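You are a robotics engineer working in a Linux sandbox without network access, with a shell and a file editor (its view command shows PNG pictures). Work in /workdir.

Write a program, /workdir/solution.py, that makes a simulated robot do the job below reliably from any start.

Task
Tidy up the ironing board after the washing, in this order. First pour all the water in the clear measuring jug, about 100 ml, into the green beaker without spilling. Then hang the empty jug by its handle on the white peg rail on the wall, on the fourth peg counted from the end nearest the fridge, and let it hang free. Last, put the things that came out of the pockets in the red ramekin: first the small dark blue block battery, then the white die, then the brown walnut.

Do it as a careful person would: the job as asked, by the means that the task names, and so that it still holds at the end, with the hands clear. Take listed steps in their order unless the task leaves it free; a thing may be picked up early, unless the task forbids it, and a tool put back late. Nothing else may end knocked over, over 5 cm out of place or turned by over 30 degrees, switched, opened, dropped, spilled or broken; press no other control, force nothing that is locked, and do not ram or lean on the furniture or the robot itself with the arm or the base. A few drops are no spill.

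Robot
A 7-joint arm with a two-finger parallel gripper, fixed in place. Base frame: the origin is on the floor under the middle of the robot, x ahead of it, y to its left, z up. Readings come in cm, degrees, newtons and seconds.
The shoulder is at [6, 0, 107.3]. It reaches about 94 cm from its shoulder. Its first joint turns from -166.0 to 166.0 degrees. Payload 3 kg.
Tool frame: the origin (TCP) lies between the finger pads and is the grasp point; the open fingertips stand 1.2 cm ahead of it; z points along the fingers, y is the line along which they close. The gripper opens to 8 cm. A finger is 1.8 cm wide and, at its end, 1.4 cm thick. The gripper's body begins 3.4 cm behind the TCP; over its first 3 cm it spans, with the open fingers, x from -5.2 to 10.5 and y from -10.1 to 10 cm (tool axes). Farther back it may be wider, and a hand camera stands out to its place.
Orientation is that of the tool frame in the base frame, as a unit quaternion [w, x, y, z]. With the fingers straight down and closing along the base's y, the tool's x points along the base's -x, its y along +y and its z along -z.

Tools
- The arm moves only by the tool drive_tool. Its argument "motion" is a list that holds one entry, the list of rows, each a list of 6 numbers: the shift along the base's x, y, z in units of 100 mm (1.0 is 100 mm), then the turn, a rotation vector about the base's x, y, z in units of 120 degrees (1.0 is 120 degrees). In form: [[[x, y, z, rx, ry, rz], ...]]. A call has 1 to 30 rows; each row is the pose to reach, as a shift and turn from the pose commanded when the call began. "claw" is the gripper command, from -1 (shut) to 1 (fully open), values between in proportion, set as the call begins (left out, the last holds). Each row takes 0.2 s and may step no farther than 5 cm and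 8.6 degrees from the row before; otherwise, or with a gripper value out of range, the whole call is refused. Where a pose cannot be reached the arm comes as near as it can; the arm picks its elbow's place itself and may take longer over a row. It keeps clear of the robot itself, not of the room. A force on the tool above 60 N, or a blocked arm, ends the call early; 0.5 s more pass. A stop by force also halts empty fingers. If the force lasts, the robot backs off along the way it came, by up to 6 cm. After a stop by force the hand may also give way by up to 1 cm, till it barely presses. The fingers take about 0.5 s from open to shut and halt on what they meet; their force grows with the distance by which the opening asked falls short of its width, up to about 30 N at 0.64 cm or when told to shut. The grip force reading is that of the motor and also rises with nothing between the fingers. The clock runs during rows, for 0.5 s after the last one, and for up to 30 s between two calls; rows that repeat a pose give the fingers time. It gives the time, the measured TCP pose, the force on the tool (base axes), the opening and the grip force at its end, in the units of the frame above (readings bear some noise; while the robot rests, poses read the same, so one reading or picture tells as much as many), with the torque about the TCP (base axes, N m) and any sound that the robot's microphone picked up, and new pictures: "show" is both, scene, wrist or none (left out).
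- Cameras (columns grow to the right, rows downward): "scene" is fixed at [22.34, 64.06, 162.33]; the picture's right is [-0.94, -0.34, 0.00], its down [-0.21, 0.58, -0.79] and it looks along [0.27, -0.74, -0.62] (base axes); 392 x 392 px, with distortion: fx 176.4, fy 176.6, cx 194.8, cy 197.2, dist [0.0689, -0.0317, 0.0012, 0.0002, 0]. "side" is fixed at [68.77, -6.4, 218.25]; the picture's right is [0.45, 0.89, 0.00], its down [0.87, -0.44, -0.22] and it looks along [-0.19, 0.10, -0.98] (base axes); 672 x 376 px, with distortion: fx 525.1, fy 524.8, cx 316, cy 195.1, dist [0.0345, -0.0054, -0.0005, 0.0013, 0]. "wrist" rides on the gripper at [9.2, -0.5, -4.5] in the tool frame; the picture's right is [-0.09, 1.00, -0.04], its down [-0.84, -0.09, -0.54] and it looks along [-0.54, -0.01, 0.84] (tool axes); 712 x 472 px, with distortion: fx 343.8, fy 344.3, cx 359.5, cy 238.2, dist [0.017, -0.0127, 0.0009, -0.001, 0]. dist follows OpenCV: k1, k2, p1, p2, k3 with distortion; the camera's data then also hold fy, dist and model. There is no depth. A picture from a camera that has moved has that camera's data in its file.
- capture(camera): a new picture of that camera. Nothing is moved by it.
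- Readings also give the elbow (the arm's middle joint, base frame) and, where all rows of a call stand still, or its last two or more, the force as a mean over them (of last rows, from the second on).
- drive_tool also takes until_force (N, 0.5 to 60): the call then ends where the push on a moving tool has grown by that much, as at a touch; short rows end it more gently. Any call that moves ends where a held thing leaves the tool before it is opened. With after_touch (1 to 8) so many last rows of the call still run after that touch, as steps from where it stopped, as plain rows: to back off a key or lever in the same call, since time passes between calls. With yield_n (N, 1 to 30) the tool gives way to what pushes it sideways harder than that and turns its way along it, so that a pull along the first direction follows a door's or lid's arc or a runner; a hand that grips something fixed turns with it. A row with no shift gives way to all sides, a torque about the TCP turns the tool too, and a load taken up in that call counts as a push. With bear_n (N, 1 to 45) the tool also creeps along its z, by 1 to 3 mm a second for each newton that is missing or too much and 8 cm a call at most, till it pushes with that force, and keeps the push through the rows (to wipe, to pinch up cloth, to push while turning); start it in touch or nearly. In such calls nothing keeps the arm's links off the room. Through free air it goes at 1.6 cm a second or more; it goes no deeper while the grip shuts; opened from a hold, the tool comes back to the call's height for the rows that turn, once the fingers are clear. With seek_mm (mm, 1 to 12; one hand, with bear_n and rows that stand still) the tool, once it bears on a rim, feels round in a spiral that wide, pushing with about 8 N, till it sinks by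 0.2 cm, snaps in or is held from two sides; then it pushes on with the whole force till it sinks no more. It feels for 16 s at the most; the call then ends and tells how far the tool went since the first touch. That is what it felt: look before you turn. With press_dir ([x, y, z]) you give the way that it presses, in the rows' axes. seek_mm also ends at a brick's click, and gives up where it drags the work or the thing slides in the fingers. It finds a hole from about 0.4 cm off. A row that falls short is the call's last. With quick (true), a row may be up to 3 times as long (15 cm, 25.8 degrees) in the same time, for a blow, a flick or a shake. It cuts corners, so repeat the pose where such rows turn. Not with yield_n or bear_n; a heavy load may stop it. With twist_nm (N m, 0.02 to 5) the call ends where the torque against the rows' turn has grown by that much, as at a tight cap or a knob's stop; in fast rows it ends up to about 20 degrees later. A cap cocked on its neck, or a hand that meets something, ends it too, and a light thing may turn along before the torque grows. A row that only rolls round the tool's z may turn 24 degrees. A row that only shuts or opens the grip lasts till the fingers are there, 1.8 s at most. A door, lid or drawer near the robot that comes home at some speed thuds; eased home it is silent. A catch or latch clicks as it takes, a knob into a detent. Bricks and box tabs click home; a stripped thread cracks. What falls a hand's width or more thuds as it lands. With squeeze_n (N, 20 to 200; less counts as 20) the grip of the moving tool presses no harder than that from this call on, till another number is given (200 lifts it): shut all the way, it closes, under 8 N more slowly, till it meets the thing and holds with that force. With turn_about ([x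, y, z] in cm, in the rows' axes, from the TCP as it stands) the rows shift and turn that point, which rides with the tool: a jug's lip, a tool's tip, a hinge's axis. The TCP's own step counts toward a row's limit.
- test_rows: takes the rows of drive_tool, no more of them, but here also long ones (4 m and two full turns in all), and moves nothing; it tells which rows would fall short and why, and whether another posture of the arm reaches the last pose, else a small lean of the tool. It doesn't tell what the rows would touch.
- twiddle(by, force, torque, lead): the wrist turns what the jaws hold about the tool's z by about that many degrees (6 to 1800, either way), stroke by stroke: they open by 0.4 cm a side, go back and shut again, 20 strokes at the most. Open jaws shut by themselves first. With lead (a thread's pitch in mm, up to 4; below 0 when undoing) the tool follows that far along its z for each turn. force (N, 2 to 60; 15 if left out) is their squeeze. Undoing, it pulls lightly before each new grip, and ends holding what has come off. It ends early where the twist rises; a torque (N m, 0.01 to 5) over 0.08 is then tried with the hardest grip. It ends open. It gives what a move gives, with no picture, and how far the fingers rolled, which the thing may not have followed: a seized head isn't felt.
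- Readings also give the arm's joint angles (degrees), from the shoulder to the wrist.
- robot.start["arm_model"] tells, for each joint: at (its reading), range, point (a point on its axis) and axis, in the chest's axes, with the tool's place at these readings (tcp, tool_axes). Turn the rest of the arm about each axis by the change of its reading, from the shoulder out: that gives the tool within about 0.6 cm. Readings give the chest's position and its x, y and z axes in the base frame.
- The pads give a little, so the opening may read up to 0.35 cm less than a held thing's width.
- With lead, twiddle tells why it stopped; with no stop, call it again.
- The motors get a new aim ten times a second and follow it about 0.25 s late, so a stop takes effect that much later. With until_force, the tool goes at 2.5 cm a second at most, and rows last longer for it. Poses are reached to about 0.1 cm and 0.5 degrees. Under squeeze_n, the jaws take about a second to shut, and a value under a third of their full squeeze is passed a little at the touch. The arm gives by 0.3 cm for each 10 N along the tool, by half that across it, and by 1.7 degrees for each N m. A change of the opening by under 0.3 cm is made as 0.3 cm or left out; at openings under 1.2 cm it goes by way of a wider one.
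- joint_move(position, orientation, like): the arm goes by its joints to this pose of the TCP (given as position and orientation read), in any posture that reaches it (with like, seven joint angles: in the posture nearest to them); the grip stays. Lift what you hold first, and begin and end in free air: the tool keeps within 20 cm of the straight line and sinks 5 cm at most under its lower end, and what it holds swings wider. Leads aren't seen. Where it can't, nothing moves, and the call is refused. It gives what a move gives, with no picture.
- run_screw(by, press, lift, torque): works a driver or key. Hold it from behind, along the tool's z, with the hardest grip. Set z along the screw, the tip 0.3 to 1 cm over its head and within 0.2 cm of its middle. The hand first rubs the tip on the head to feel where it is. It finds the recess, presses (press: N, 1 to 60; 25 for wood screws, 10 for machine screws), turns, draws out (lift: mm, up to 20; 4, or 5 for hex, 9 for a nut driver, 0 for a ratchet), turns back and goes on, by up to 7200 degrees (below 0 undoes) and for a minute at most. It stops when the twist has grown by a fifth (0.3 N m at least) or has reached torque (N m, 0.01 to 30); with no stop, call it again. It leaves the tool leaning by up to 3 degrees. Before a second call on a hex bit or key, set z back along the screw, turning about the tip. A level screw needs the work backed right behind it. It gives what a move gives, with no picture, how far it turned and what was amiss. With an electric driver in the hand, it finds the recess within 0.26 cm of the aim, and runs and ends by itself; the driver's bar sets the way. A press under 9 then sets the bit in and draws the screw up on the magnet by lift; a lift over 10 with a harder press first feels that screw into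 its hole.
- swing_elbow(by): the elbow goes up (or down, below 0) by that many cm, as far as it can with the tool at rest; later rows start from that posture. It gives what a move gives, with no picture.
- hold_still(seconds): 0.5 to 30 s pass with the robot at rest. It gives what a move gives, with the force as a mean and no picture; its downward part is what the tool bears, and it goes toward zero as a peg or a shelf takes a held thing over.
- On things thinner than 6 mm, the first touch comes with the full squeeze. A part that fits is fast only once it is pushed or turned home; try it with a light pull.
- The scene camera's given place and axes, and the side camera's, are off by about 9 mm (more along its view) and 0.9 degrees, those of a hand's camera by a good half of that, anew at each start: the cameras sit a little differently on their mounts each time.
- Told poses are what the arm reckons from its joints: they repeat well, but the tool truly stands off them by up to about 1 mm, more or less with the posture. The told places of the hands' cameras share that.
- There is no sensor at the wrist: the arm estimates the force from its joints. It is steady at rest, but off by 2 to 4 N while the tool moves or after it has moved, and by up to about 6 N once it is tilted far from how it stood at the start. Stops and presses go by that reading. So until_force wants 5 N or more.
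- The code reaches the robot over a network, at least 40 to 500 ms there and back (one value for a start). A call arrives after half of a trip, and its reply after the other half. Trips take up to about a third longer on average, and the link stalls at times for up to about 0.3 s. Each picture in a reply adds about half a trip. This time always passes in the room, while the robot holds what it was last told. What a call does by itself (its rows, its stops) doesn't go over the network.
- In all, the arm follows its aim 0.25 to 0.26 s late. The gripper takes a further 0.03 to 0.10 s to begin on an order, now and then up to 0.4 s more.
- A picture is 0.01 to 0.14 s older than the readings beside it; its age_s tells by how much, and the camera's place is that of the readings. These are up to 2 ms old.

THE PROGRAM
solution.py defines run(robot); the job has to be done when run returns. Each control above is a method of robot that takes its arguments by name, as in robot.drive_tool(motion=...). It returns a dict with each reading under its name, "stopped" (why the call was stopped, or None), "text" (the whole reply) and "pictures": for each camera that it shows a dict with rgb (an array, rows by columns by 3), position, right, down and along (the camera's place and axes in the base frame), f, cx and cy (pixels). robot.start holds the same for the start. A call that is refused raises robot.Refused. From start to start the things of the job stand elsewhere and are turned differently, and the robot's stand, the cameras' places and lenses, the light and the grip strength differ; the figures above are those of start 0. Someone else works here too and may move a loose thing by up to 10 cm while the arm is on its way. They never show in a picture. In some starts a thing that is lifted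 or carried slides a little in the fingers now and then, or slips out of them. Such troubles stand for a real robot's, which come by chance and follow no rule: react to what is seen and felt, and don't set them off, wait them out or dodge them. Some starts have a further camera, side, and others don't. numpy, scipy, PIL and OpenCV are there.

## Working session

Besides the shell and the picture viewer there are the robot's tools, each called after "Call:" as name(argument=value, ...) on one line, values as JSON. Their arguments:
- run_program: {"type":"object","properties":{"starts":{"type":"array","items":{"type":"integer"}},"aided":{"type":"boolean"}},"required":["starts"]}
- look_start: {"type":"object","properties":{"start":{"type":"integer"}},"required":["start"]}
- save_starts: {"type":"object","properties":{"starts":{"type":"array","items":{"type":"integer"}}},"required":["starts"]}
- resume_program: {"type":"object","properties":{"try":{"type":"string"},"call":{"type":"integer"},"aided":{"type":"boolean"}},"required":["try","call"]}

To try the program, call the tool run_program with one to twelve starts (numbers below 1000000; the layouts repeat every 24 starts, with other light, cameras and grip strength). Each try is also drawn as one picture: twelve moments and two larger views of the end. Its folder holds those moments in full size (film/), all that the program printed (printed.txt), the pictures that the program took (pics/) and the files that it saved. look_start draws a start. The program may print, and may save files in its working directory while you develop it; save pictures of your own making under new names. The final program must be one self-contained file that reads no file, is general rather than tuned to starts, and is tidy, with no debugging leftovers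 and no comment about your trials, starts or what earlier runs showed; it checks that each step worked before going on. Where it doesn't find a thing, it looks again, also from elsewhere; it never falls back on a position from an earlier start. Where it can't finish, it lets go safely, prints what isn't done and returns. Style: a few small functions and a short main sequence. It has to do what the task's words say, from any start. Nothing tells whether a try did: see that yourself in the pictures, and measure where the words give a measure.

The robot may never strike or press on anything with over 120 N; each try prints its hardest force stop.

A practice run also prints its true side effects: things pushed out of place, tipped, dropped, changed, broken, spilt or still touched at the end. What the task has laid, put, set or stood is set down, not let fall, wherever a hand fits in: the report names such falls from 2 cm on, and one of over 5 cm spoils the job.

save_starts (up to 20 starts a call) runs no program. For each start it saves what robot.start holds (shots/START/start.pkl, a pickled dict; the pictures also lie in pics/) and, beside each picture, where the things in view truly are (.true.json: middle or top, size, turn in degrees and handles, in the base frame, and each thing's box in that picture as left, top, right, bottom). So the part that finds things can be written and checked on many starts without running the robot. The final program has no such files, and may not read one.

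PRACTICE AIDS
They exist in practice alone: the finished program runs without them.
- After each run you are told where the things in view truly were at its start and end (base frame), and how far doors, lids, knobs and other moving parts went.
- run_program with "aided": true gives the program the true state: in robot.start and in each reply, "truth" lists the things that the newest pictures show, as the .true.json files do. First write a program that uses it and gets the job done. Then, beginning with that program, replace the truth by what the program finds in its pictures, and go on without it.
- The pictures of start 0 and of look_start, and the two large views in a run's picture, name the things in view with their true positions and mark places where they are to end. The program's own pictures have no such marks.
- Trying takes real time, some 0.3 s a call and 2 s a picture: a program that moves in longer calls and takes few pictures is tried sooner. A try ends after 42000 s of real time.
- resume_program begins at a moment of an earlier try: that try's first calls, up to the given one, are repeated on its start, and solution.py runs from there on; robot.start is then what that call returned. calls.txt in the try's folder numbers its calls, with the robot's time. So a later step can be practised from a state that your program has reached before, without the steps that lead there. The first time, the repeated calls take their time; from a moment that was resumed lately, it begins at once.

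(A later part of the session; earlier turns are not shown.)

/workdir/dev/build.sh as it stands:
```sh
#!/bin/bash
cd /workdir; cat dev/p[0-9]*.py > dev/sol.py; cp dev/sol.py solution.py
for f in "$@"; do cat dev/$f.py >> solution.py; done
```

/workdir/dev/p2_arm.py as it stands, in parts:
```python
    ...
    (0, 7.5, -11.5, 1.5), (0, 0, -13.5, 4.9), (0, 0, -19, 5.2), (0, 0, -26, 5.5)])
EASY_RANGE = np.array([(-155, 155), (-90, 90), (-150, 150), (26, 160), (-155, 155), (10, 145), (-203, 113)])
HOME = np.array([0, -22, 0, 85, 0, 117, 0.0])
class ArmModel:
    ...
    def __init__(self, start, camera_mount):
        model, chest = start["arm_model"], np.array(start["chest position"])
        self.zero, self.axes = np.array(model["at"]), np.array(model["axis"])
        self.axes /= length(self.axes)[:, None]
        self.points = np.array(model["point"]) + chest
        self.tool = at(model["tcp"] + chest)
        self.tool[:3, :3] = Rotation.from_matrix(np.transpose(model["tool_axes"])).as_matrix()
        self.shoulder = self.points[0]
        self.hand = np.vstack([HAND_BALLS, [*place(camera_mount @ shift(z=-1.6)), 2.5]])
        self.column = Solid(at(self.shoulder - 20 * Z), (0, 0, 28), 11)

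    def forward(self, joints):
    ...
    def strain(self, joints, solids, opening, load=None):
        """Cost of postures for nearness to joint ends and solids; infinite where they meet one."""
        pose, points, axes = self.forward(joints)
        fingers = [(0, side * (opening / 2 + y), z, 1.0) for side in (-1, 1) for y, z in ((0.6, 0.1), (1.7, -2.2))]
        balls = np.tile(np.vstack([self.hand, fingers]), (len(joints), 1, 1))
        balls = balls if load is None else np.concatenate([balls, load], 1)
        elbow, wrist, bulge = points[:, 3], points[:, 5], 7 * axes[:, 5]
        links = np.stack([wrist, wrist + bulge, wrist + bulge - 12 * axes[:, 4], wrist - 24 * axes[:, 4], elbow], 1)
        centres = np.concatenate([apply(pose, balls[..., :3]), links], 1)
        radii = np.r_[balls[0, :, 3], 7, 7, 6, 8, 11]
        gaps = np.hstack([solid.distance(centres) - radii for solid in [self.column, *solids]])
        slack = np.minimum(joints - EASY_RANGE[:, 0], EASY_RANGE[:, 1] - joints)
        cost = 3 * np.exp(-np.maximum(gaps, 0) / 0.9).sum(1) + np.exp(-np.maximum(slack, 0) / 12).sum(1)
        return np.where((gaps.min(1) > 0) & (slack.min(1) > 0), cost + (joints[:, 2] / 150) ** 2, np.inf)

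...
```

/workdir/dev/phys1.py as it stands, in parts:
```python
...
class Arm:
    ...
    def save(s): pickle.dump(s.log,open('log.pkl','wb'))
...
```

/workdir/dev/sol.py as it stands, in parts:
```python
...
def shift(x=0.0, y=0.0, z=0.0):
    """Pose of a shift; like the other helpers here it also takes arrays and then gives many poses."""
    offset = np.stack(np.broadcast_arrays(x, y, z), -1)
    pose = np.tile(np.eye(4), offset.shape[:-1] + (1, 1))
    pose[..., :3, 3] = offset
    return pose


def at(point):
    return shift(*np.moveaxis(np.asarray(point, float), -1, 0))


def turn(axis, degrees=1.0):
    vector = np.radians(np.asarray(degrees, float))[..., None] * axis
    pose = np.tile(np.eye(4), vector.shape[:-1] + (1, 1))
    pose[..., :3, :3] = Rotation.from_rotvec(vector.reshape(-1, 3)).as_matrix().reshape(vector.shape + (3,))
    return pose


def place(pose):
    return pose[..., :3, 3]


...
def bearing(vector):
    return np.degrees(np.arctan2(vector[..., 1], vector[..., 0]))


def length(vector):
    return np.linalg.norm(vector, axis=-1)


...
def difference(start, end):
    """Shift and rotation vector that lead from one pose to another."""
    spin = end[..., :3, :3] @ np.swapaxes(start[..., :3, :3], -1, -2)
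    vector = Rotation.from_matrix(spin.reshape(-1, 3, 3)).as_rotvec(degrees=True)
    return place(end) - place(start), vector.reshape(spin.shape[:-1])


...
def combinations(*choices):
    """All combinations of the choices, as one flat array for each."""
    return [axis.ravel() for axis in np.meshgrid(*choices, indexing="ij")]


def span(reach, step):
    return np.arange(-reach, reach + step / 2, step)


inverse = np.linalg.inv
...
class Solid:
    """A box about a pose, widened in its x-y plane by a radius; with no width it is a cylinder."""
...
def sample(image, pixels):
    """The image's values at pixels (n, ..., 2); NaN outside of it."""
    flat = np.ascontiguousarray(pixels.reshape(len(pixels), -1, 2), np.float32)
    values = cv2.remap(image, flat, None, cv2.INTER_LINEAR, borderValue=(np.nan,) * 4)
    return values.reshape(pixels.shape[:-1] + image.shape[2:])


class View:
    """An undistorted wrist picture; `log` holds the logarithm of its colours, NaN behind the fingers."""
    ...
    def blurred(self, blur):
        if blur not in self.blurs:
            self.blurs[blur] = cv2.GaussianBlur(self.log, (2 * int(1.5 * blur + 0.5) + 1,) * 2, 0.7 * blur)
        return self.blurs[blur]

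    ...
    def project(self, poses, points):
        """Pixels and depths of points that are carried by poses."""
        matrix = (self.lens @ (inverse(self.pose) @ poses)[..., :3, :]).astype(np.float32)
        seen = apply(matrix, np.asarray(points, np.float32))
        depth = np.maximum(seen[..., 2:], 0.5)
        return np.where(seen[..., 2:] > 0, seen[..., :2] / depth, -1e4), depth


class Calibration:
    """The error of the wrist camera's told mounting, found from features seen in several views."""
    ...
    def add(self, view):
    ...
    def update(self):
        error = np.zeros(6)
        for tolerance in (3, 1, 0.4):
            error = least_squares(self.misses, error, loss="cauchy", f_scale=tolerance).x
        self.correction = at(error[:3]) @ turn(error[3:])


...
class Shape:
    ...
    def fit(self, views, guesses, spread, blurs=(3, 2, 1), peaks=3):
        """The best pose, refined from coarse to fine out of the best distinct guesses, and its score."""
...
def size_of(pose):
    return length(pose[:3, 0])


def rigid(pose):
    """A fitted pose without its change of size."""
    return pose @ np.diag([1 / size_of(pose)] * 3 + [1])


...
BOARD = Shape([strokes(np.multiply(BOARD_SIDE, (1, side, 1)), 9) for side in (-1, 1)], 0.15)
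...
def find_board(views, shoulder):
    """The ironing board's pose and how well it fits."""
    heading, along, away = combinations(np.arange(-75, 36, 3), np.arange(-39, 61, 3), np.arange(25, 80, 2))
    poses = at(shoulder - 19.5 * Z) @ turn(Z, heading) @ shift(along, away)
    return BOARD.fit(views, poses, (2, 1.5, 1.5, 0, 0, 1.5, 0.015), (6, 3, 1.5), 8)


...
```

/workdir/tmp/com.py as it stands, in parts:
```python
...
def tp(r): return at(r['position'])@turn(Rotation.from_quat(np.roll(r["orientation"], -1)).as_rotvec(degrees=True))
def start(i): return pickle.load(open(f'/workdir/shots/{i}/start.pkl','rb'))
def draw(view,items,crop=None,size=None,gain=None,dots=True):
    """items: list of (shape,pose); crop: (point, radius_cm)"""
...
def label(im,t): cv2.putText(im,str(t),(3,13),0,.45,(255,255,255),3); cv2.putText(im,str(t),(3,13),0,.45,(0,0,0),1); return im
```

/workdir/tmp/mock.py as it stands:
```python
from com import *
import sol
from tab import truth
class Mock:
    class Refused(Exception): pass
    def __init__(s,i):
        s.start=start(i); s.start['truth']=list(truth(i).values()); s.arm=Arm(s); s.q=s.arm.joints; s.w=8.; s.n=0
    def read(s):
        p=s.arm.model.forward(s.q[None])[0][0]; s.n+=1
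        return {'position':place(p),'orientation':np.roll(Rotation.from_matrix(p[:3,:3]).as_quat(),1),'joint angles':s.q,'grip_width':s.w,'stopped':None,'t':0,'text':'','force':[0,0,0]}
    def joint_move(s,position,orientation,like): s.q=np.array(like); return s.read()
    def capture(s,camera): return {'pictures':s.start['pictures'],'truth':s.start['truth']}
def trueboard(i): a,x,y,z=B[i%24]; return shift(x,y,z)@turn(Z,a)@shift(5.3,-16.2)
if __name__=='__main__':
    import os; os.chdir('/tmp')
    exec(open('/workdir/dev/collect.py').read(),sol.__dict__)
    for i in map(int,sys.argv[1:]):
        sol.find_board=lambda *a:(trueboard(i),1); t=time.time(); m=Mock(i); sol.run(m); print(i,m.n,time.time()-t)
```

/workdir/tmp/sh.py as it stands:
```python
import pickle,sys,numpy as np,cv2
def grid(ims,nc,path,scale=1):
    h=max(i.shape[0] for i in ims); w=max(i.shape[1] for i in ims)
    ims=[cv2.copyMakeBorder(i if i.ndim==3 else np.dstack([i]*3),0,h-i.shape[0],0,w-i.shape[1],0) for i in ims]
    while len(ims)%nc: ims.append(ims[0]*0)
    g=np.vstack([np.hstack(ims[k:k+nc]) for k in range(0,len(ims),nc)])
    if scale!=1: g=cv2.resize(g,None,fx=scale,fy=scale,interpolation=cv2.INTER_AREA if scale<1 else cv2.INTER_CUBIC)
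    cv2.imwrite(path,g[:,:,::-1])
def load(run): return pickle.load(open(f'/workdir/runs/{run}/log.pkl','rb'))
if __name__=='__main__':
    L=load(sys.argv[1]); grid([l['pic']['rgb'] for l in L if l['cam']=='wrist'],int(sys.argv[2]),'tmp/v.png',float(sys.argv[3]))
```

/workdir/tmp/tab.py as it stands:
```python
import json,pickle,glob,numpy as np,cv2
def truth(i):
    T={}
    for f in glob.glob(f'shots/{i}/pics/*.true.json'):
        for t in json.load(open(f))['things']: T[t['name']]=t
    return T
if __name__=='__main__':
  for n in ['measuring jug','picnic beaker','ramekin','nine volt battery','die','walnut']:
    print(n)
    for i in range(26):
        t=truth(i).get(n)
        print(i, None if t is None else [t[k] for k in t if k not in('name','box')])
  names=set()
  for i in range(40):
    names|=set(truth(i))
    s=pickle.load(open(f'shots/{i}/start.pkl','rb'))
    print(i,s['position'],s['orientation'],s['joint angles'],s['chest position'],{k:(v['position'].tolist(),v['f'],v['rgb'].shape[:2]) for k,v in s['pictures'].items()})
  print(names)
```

View /workdir/tmp/v.png

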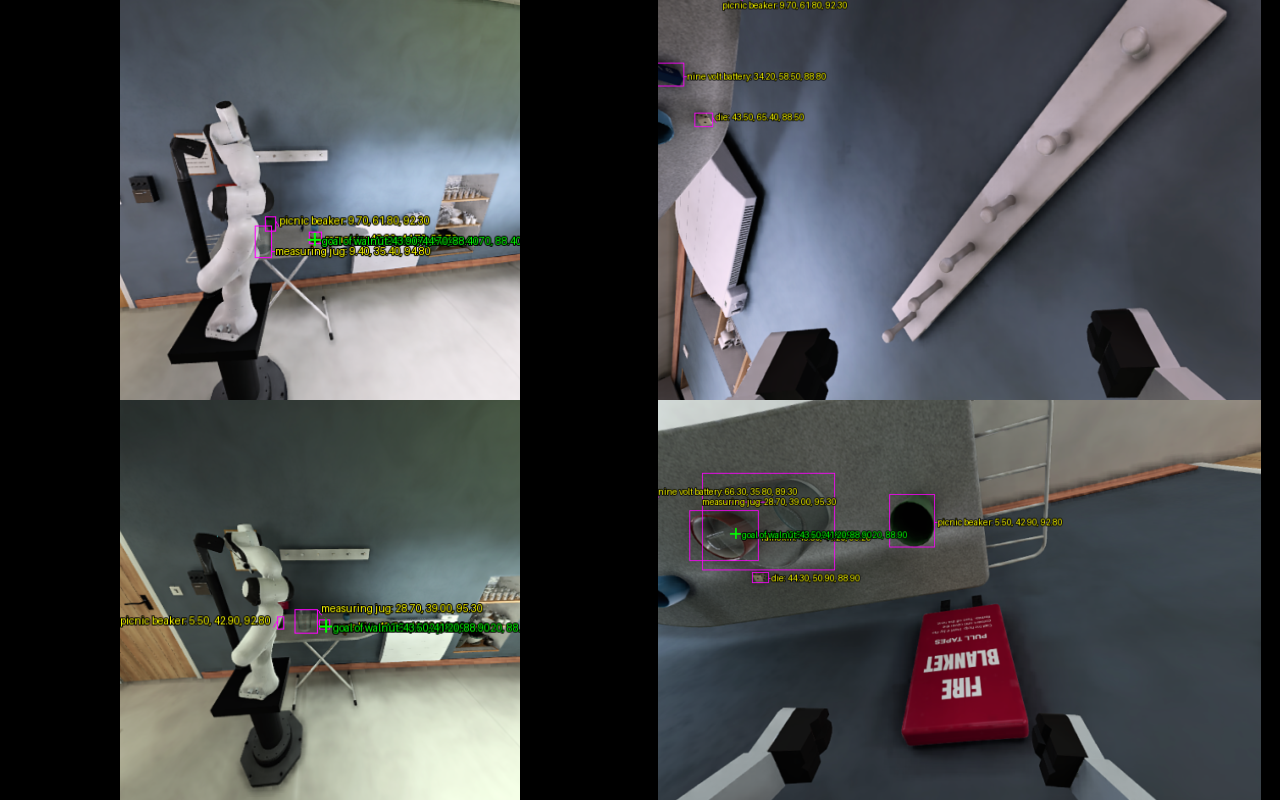

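```bash
cd /workdir && cat > tmp/t6.py <<'EOF'
from com import *
ims=[]
for i,c in ((2,'scene'),(11,'scene'),(13,'scene'),(4,'scene'),(6,'scene'),(22,'scene'),(10,'scene'),(19,'scene')):
    s=start(i); v=View(s['pictures'][c],shift(0,0,500),8,Calibration()); im=cv2.resize(v.rgb.astype(np.uint8),None,fx=1,fy=1)
    for z in range(80,170,10):
        p=v.project(np.eye(4),np.array([[-15,18,z]]))[0][0]; cv2.circle(im,tuple(p.astype(int).tolist()),2,(255,255,0) if z!=150 else (255,0,0),-1)
    ims.append(label(im,f"{i} {np.round(s['pictures'][c]['position'])}"))
grid(ims,4,'tmp/v.png')
from mock import *
for i in (2,11):
    L=load(f'010_start{i}'); print([ (l['tag'],np.round(l['state']['position'])) for l in L[-2:]])
EOF
python3 tmp/t6.py
```

```text
[('survey', array([ 36.,  34., 124.])), ('rail', array([ 14.,  32., 161.]))]
[('measuring jug', array([ 40.,  26., 113.])), ('measuring jug', array([ 34.,  40., 119.]))]
```

View /workdir/tmp/v.png

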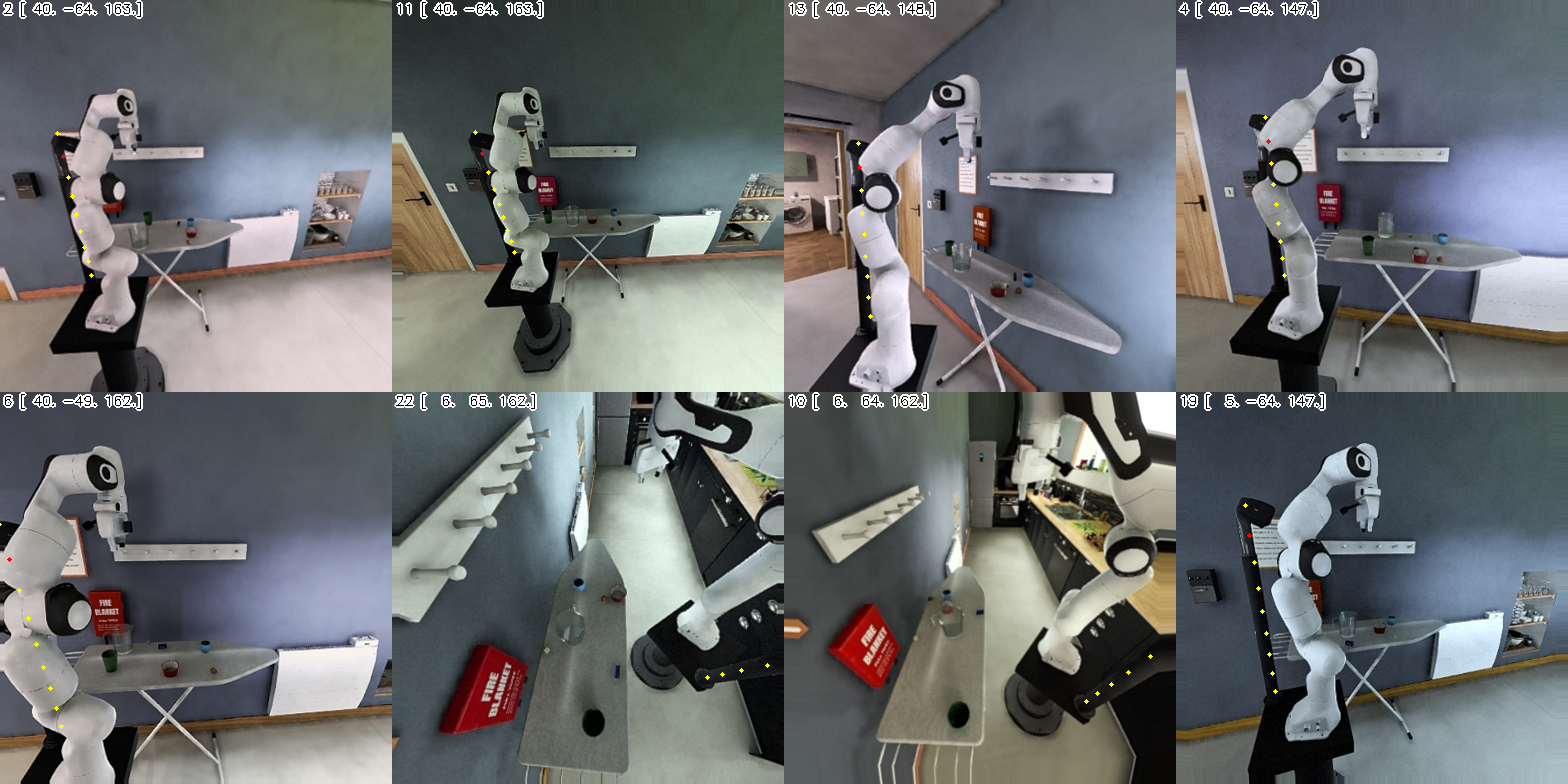

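```bash
cd /workdir && python3 - <<'EOF'
s=open('dev/p2_arm.py').read()
s=s.replace('''        self.column = Solid(at(self.shoulder - 20 * Z), (0, 0, 28), 11)
''','''        self.stand = [Solid(at(self.shoulder + middle), *size) for middle, *size in STAND]
''').replace('[self.column, *solids]','self.stand + solids').replace('''EASY_RANGE =''','''# The arm's foot, the mast and the mast's head: middle from the shoulder, half size, radius.
STAND = [((0, 0, -20), (0, 0, 28), 11), ((-22, 18, 10), (0, 0, 45), 6), ((-15, 18, 50), (5, 5, 8), 4)]
EASY_RANGE =''')
open('dev/p2_arm.py','w').write(s)
EOF
dev/build.sh; ln -sfn 007_start0 runs/010_start0; cat >> tmp/com.py <<'EOF'
def views(run,ncal=10):
    import os
    L=load(run); cal=Calibration(); V=[View(l['pic'],tp(l['state']),l['state']['grip_width'],cal) for l in L]
    for v,l in zip(V,L): v.tag=l['tag']; v.truth={k.split()[-1]:t for k,t in l['truth'].items()}; v.state=l['state']
    f=f'/workdir/runs/{run}/cal{ncal}.npy'
    if os.path.exists(f): cal.correction=np.load(f)
    else:
        for v in V[:ncal]: cal.add(v)
        cal.update(); np.save(f,cal.correction)
    return V
def tpose(t):
    p=shift(*t['centre'][:2],t['foot_top_z'][0])@turn(Z,t['yaw'])
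    return p@shift(-1.45) if 'jug' in t['name'] else p
EOF
cat > tmp/t7.py <<'EOF'
from com import *
for i in range(13):
    C=[views(f'010_start{i}',n)[0].calibration.correction for n in (7,10,30)]
    print(i,np.r_[difference(np.eye(4),C[2])],np.r_[difference(C[0],C[2])],np.r_[difference(C[1],C[2])])
ims=[]
for i in (1,5,7,12):
    V=views(f'010_start{i}'); ims+=[v.rgb.astype(np.uint8) for v in V[3:7]]
grid(ims,4,'tmp/v.png',.62)
EOF
time python3 tmp/t7.py
```

```text
0 [ 0.5  -0.2   0.39 -0.22 -0.21  0.62] [-0.05 -0.12 -0.19 -0.17  0.07  0.03] [-0.01 -0.09 -0.08 -0.12  0.02  0.03]
1 [ 0.03 -0.05  0.98 -0.15  0.09 -0.54] [-0.07 -0.08 -0.02 -0.08  0.06  0.03] [-0.07 -0.05 -0.01 -0.06  0.06  0.03]
2 [-0.01 -0.16  0.29 -1.05 -0.23 -0.18] [-0.   -0.05  0.   -0.04  0.01 -0.02] [0. 0. 0. 0. 0. 0.]
3 [ 0.66 -0.37  0.6  -0.15 -0.31  0.01] [ 0.01 -0.07  0.13 -0.08 -0.05  0.03] [-0.1  -0.12  0.04 -0.12  0.11 -0.04]
4 [ 0.1  -0.03 -1.03 -0.25 -0.55 -0.25] [-0.06  0.05  0.15  0.07  0.04  0.05] [-0.09  0.1   0.05  0.12  0.08  0.05]
5 [ 0.42  0.04  0.51  0.01 -0.29 -0.32] [-0.06  0.06 -0.    0.06  0.05  0.01] [-0.06  0.05 -0.01  0.05  0.05  0.01]
6 [-0.14 -0.19  0.31  0.13 -0.42  0.57] [ 0.03  0.01  0.03  0.03 -0.02 -0.03] [ 0.02  0.01  0.04  0.03 -0.01 -0.02]
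7 [ 0.19  0.08 -0.62 -0.04 -0.15 -0.55] [ 0.11  0.1   0.    0.1  -0.09 -0.03] [ 0.14  0.14  0.05  0.14 -0.12 -0.02]
8 [-0.34  0.    0.17 -0.25  0.2  -0.17] [-0.02  0.    0.09  0.03  0.01 -0.02] [ 0.01 -0.03  0.03 -0.01  0.   -0.03]
9 [-0.26  0.16 -0.84  0.25  0.36 -0.03] [-0.07 -0.08  0.01 -0.04  0.05 -0.08] [-0.04 -0.12  0.01 -0.1   0.04 -0.06]
10 [ 0.3   0.2   0.54  0.27  0.12 -0.1 ] [-0.02 -0.02 -0.01 -0.02  0.01  0.  ] [-0.03 -0.02  0.   -0.02  0.02  0.  ]
11 [ 0.58  0.32 -1.01 -0.21  0.42  0.14] [-0.02 -0.02  0.03 -0.    0.01 -0.03] [-0.01 -0.03 -0.01 -0.02  0.01 -0.02]
12 [ 0.27 -0.24  0.08  0.35  0.07 -0.07] [ 0.05  0.03  0.09  0.08 -0.06 -0.03] [ 0.09  0.06  0.01  0.1  -0.08 -0.04]
real	1m22.281s
user	2m3.672s
sys	0m6.863s
```

View /workdir/tmp/v.png

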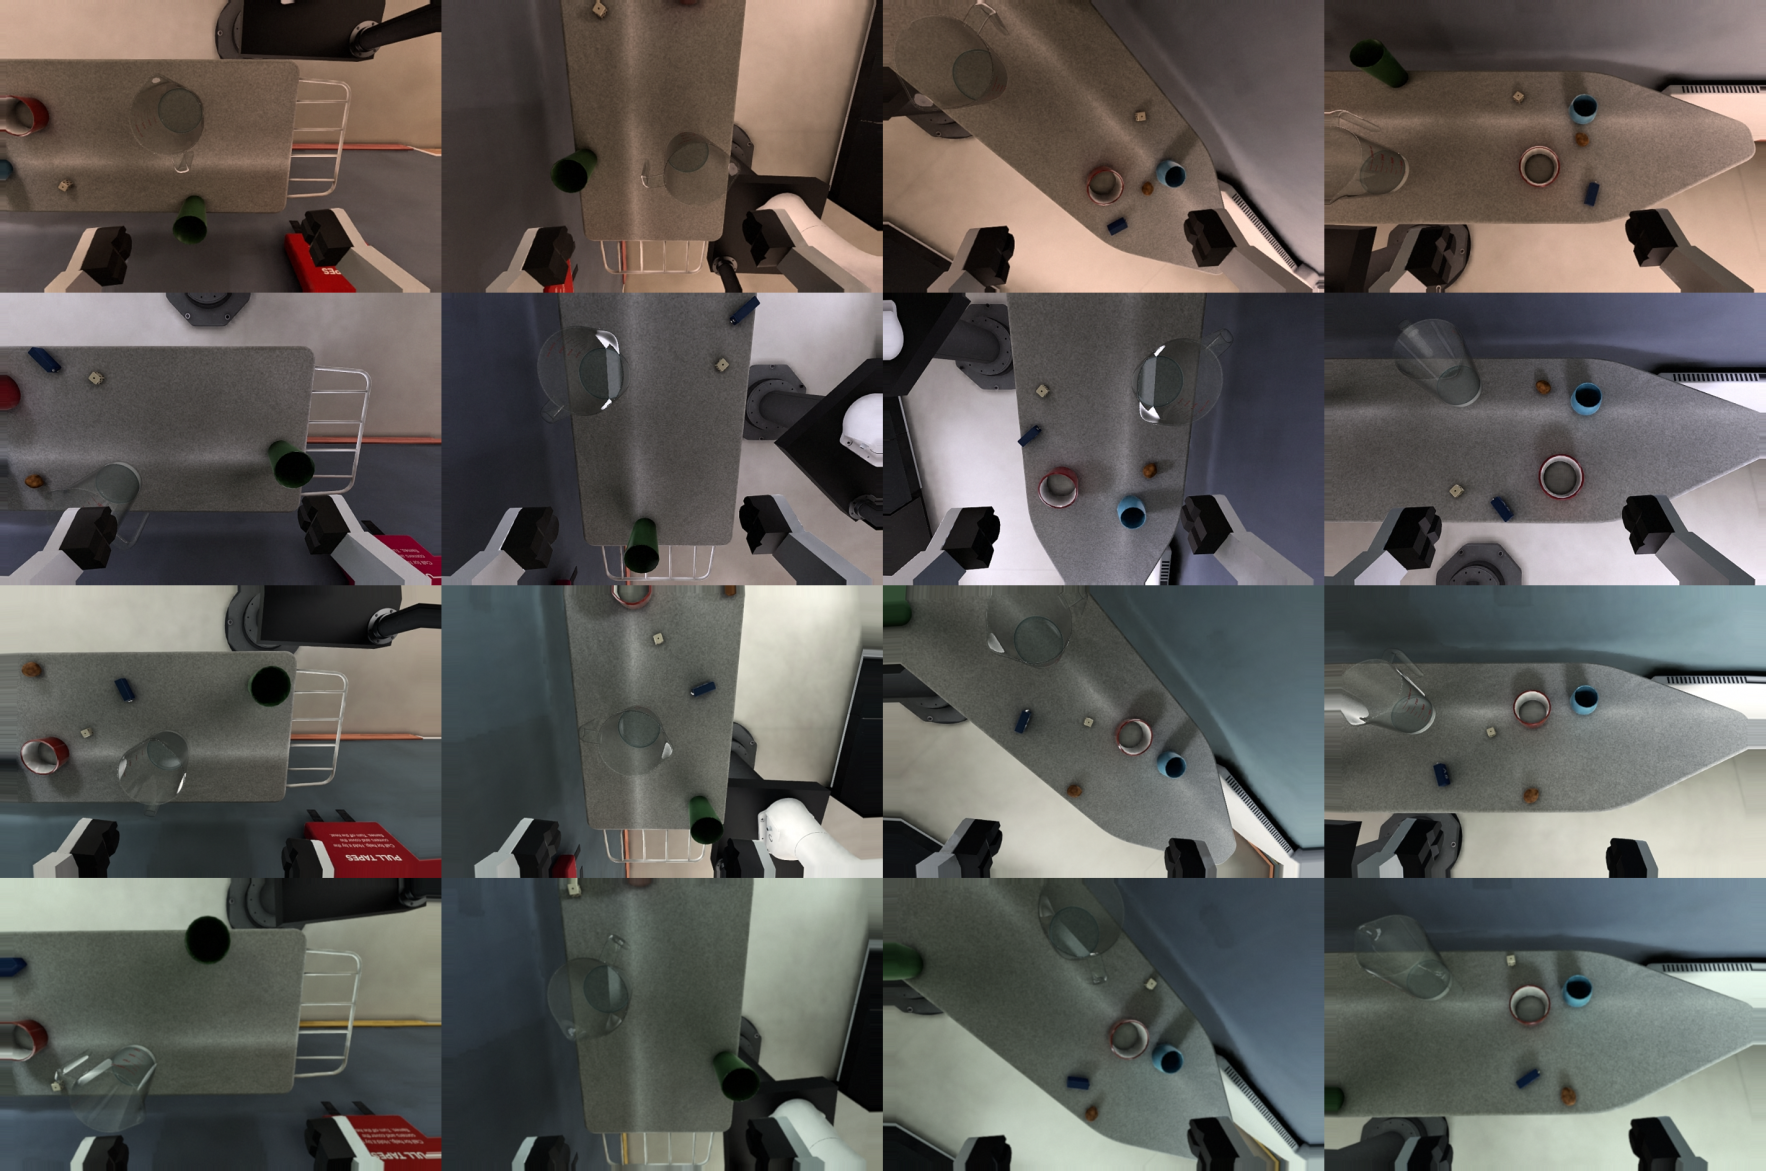

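```bash
cd /workdir && cat > tmp/t8.py <<'EOF'
from com import *
from collections import defaultdict
S=defaultdict(list); out={}
for i in range(13):
    V=views(f'010_start{i}',7); p,s=find_board(V[:3],np.array([6,0,107.3]))
    p,s=BOARD.fit(V[:7],p,(1,1,1.5,0,0,1,.01),(3,3,1.5),1); z=V[-1].truth['ramekin']['foot_top_z'][0]; P=rigid(p)
    pts=np.stack(combinations(np.arange(-30,36,.5),span(15,.5),0),-1); hs=span(3,.05)
    G=[]
    for v in V[3:7]:
        g=(v.blurred(1)-v.blurred(4)).mean(2).clip(-.05,.05); G.append(np.nan_to_num(sample(g,v.project(P@shift(z=hs),pts)[0])))
    G=np.array(G); sc=(G.sum(0)**2).mean(1)/(G**2).sum(0).mean(1)-1
    tb=V[-1].truth.get('board')
    print(i,round(p[2,3]-z,2),size_of(p).round(3),s.round(2),'tex',round(p[2,3]+hs[sc.argmax()]-z,2),sc.max().round(2),np.median(sc).round(2), tb and (round(bearing(p[:3,0])-tb['yaw'],1),tb['size']))
    out[i]=P@shift(z=hs[sc.argmax()])
    for v in V[3:7]+V[10:]:
        cl=np.nanmedian(sample(v.log,v.project(out[i],pts[::7])[0][None])[0],0)
        for n,t in v.truth.items():
            if n=='board' or (v.tag!='survey' and n not in v.tag): continue
            c=np.array(t['centre'],float); d=place(v.pose)-c; d[2]=0; d/=length(d)
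            q={'jug':place(tpose(t))+1.5*Z,'beaker':c+d*3.1,'ramekin':c+d*4.05}.get(n,c)
            k=sample(v.blurred(2),v.project(np.eye(4),q[None])[0][None])[0,0]-cl
            if np.isfinite(k).all(): S[n].append((k[1],k[0]-k[1],k[2]-k[1]))
        k=sample(v.blurred(2),v.project(out[i],pts[::70])[0][None])[0]-cl; k=k[np.isfinite(k[:,0])]; S['cloth']+=list(np.c_[k[:,1],k[:,0]-k[:,1],k[:,2]-k[:,1]])
for n,a in S.items(): print(n,len(a),*[np.percentile(np.array(a)[:,c],(5,25,50,75,95)) for c in range(3)])
pickle.dump(out,open('tmp/boards2.pkl','wb'))
EOF
python3 tmp/t8.py 2>&1 | grep -v Warn
```

```text
0 -0.64 0.984 0.46 tex -0.14 1.54 0.1 (np.float64(-0.5), [125.1, 38.0, 88.1])
1 -0.31 0.98 0.44 tex -0.01 1.58 0.29 (np.float64(-0.1), [125.1, 38.0, 88.1])
2 -0.06 0.996 0.47 tex 0.19 1.37 0.2 None
3 -0.79 1.012 0.56 tex -0.04 0.97 0.27 (np.float64(-0.1), [125.1, 38.0, 88.1])
4 0.41 0.992 0.44 tex 0.41 0.98 0.15 (np.float64(0.5), [125.1, 38.0, 88.1])
5 -1.26 1.015 0.46 tex -0.11 1.6 0.25 (np.float64(0.2), [125.1, 38.0, 88.1])
6 -0.32 0.999 0.47 tex 0.13 1.38 0.28 (np.float64(0.3), [125.1, 38.0, 88.1])
7 -0.28 0.992 0.49 tex -0.03 1.42 0.31 (np.float64(-0.1), [125.1, 38.0, 88.1])
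8 -0.25 0.988 0.54 tex 0.05 1.22 0.29 (np.float64(-0.5), [125.1, 38.0, 88.1])
9 -0.07 0.978 0.47 tex 0.03 1.26 0.28 (np.float64(0.9), [125.1, 38.0, 88.1])
10 -1.02 1.014 0.5 tex 0.03 1.44 0.31 (np.float64(0.3), [125.1, 38.0, 88.1])
11 -0.54 1.005 0.5 tex 0.06 1.37 0.27 (np.float64(-0.2), [125.1, 38.0, 88.1])
12 -0.17 0.985 0.46 tex 0.03 1.34 0.27 (np.float64(-0.1), [125.1, 38.0, 88.1])
jug 83 [-0.34 -0.26 -0.21 -0.14  0.01] [-0.09 -0.07 -0.06 -0.05 -0.03] [-0.02 -0.01  0.    0.01  0.03]
beaker 54 [-0.78 -0.54 -0.46 -0.3  -0.16] [-0.46 -0.4  -0.37 -0.32 -0.22] [-0.45 -0.39 -0.35 -0.31 -0.19]
battery 67 [-1.41 -1.19 -1.08 -0.95 -0.8 ] [-0.54 -0.46 -0.39 -0.33 -0.22] [0.36 0.46 0.51 0.58 0.65]
ramekin 69 [-1.46 -1.04 -0.84 -0.63 -0.3 ] [0.23 0.36 0.53 0.7  1.  ] [-0.13 -0.04  0.    0.03  0.12]
die 70 [0.19 0.25 0.31 0.41 0.51] [0.03 0.04 0.05 0.06 0.07] [-0.17 -0.15 -0.12 -0.1  -0.06]
cloth 14815 [-0.49 -0.12  0.    0.1   0.29] [-0.08 -0.02 -0.    0.01  0.05] [-0.04 -0.01  0.    0.02  0.06]
walnut 59 [-0.86 -0.65 -0.53 -0.48 -0.32] [0.33 0.37 0.4  0.42 0.48] [-0.84 -0.56 -0.5  -0.44 -0.37]
ball 27 [-2.04 -1.86 -1.81 -1.74 -1.5 ] [-0.19 -0.14 -0.1  -0.05  0.02] [0.06 0.11 0.17 0.21 0.31]
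```

```bash
cd /workdir && cat > tmp/t9.py <<'EOF'
from com import *
ims=[]
for i in (0,4,7,9):
    V=views(f'010_start{i}',30)
    for n,r in (('battery',4),('die',2.5),('walnut',3.5),('beaker',7),('ramekin',6)):
        for v in [v for v in V if n in v.tag][:2 if r<5 else 1]: ims.append(draw(v,[],(v.truth[n]['centre'],r),210))
grid(ims,8,'tmp/v.png')
ims=[]
for i in (0,4,7,9):
    V=views(f'010_start{i}',30)
    for v in [v for v in V if 'jug' in v.tag]: ims.append(draw(v,[],(v.truth['jug']['centre'],14),400))
grid(ims,4,'tmp/v2.png')
EOF
python3 tmp/t9.py
```

```text
(no output)
```

View /workdir/tmp/v.png

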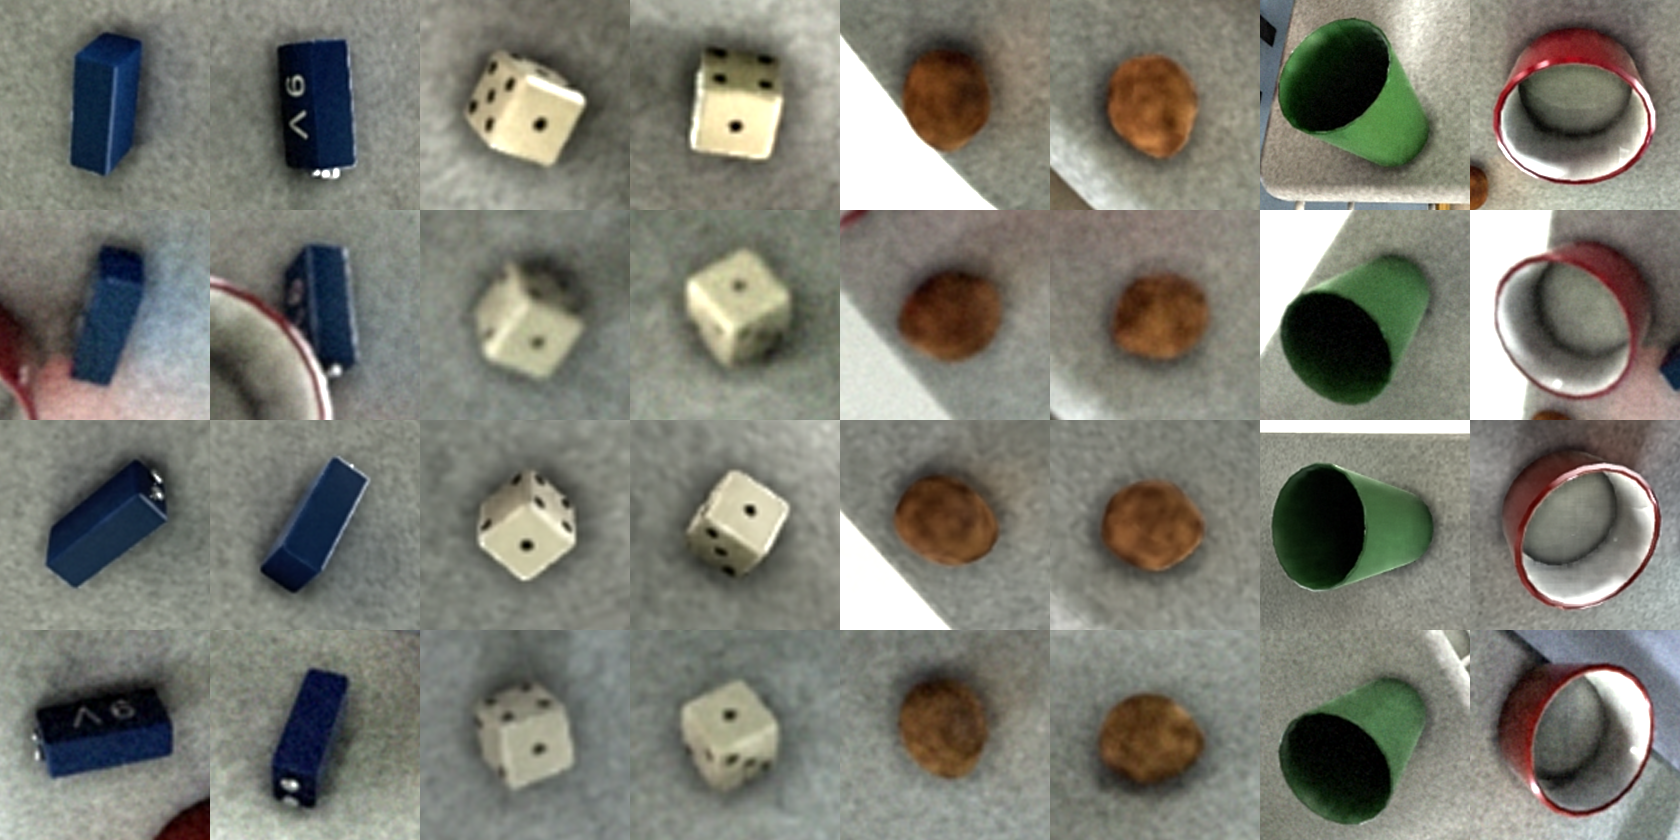

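View /workdir/tmp/v2.png

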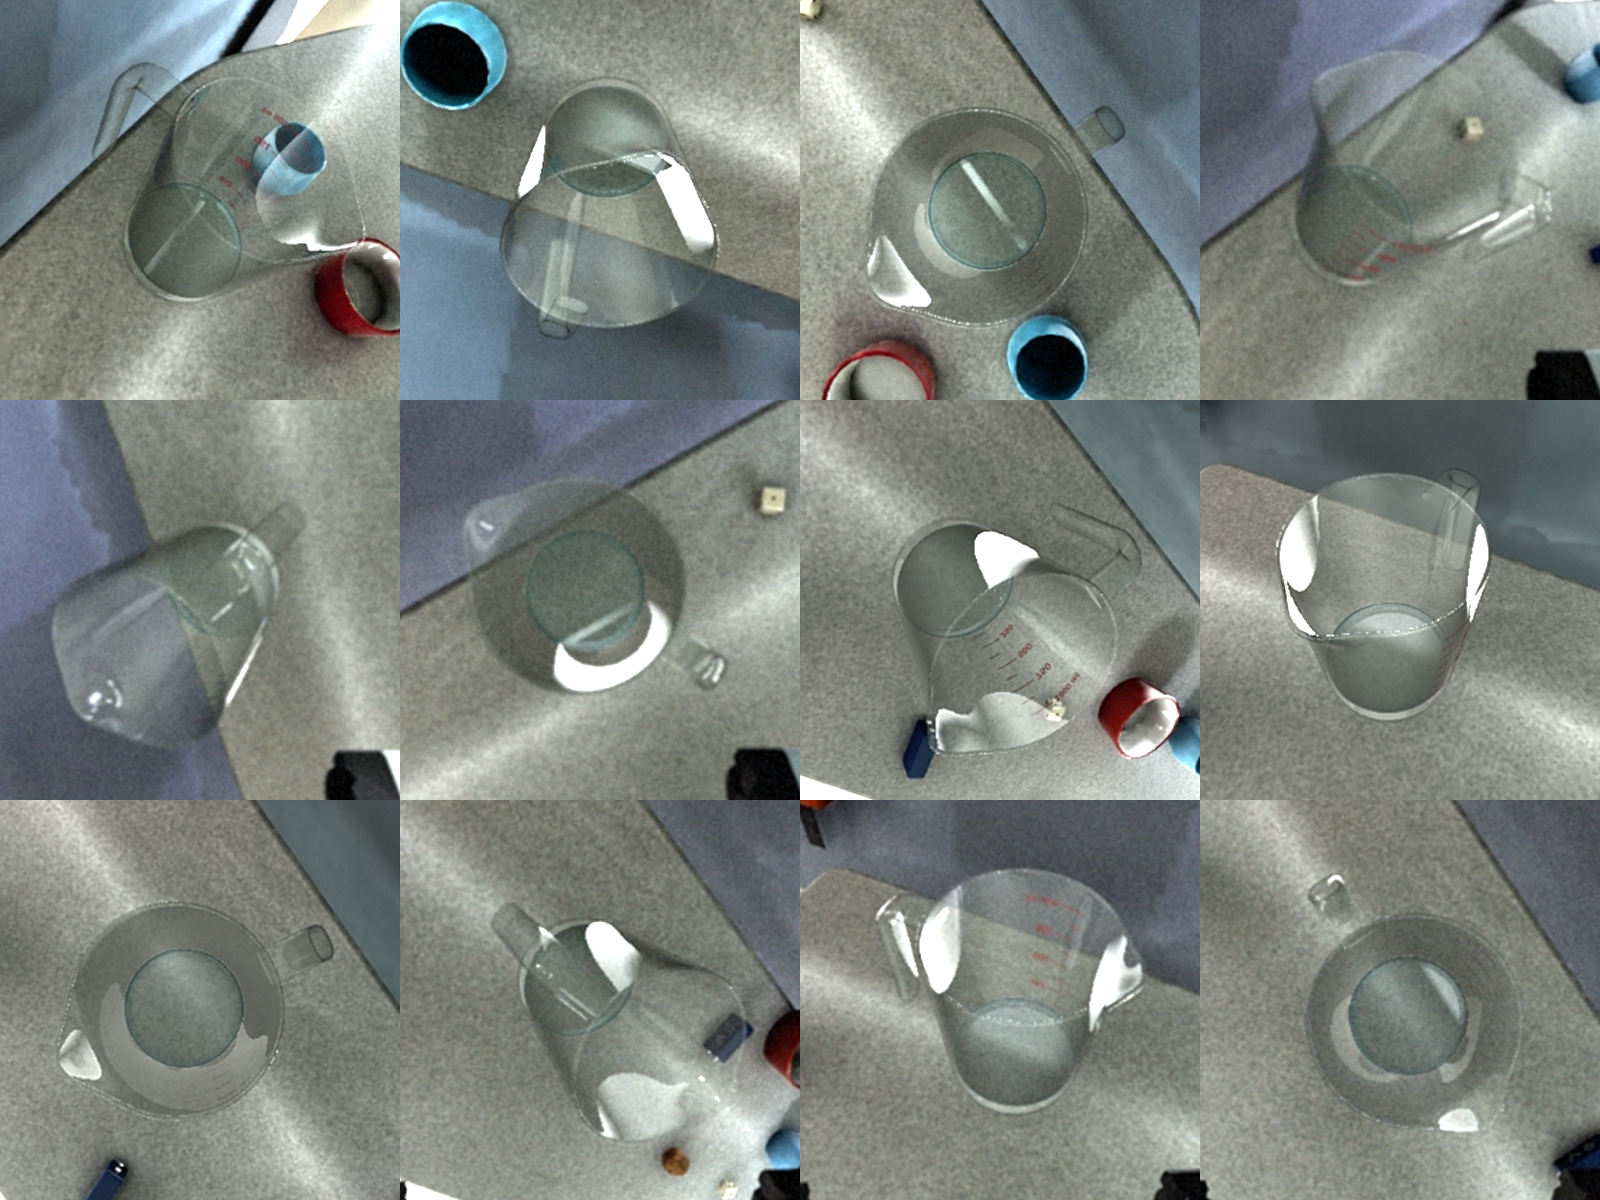

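```bash
cd /workdir
cat > tmp/t10.py <<'EOF'
from com import *
s=22; gx,gy=np.meshgrid(np.arange(-9,12,1/s),np.arange(8,-8,-1/s)); A=np.zeros((6,*gx.shape)); N=A+1e-6
for i in range(13):
    V=views(f'010_start{i}',30)
    for v in V[3:7]+V[10:]:
        J=tpose(v.truth['jug']); c=place(inverse(J)@v.pose)
        if length(c)>45: continue
        g=v.blurred(1).mean(2); e=np.hypot(cv2.Sobel(g,-1,1,0),cv2.Sobel(g,-1,0,1))/4; e=e/(e+.05)
        ln=np.abs(cv2.Laplacian(g,-1)); ln=ln/(ln+.05)
        for k,(P,ok,im) in enumerate((((gx,gy,0*gx+14.45),1,ln),((gx,gy,0*gx+13.6),1,e),((gx,0*gy,gy+7.5),abs(c[1])>14 and abs(c[0]-9)<.5*abs(c[1]),e),((gx,gy,0*gx+.1),1,e),((gx,gy,0*gx+14.45),1,e),((9.45+(gy-3.5)*.036,gx,gy+7.5),abs(c[0]-9)>14 and abs(c[1])<.5*abs(c[0]-9),e))):
            if ok:
                r=sample(im,v.project(J,np.stack(P,-1).reshape(-1,3))[0].reshape(*gx.shape,2)); A[k]+=np.nan_to_num(r); N[k]+=np.isfinite(r)
ims=[]
for k,a in enumerate(A/N):
    lo,hi=np.percentile(a,(5,99.8)); im=np.dstack([np.clip((a-lo)/(hi-lo)*255,0,255).astype(np.uint8)]*3).copy()
    o=7.5 if k in(2,5) else 0
    for x in range(-8,12):
        cv2.putText(im,str(x),((x+9)*s-4,10),0,.3,(255,255,0))
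        for y in range(-7,16): cv2.circle(im,((x+9)*s,int((8+o-y)*s)),0 if x%5 or y%5 else 2,(255,60,60),-1)
    ims.append(im); print(N[k].max())
grid(ims,3,'tmp/v.png',1.25)
EOF
python3 tmp/t10.py
```

```text
61.000001
64.000001
16.000001
86.000001
61.000001
22.000001
```

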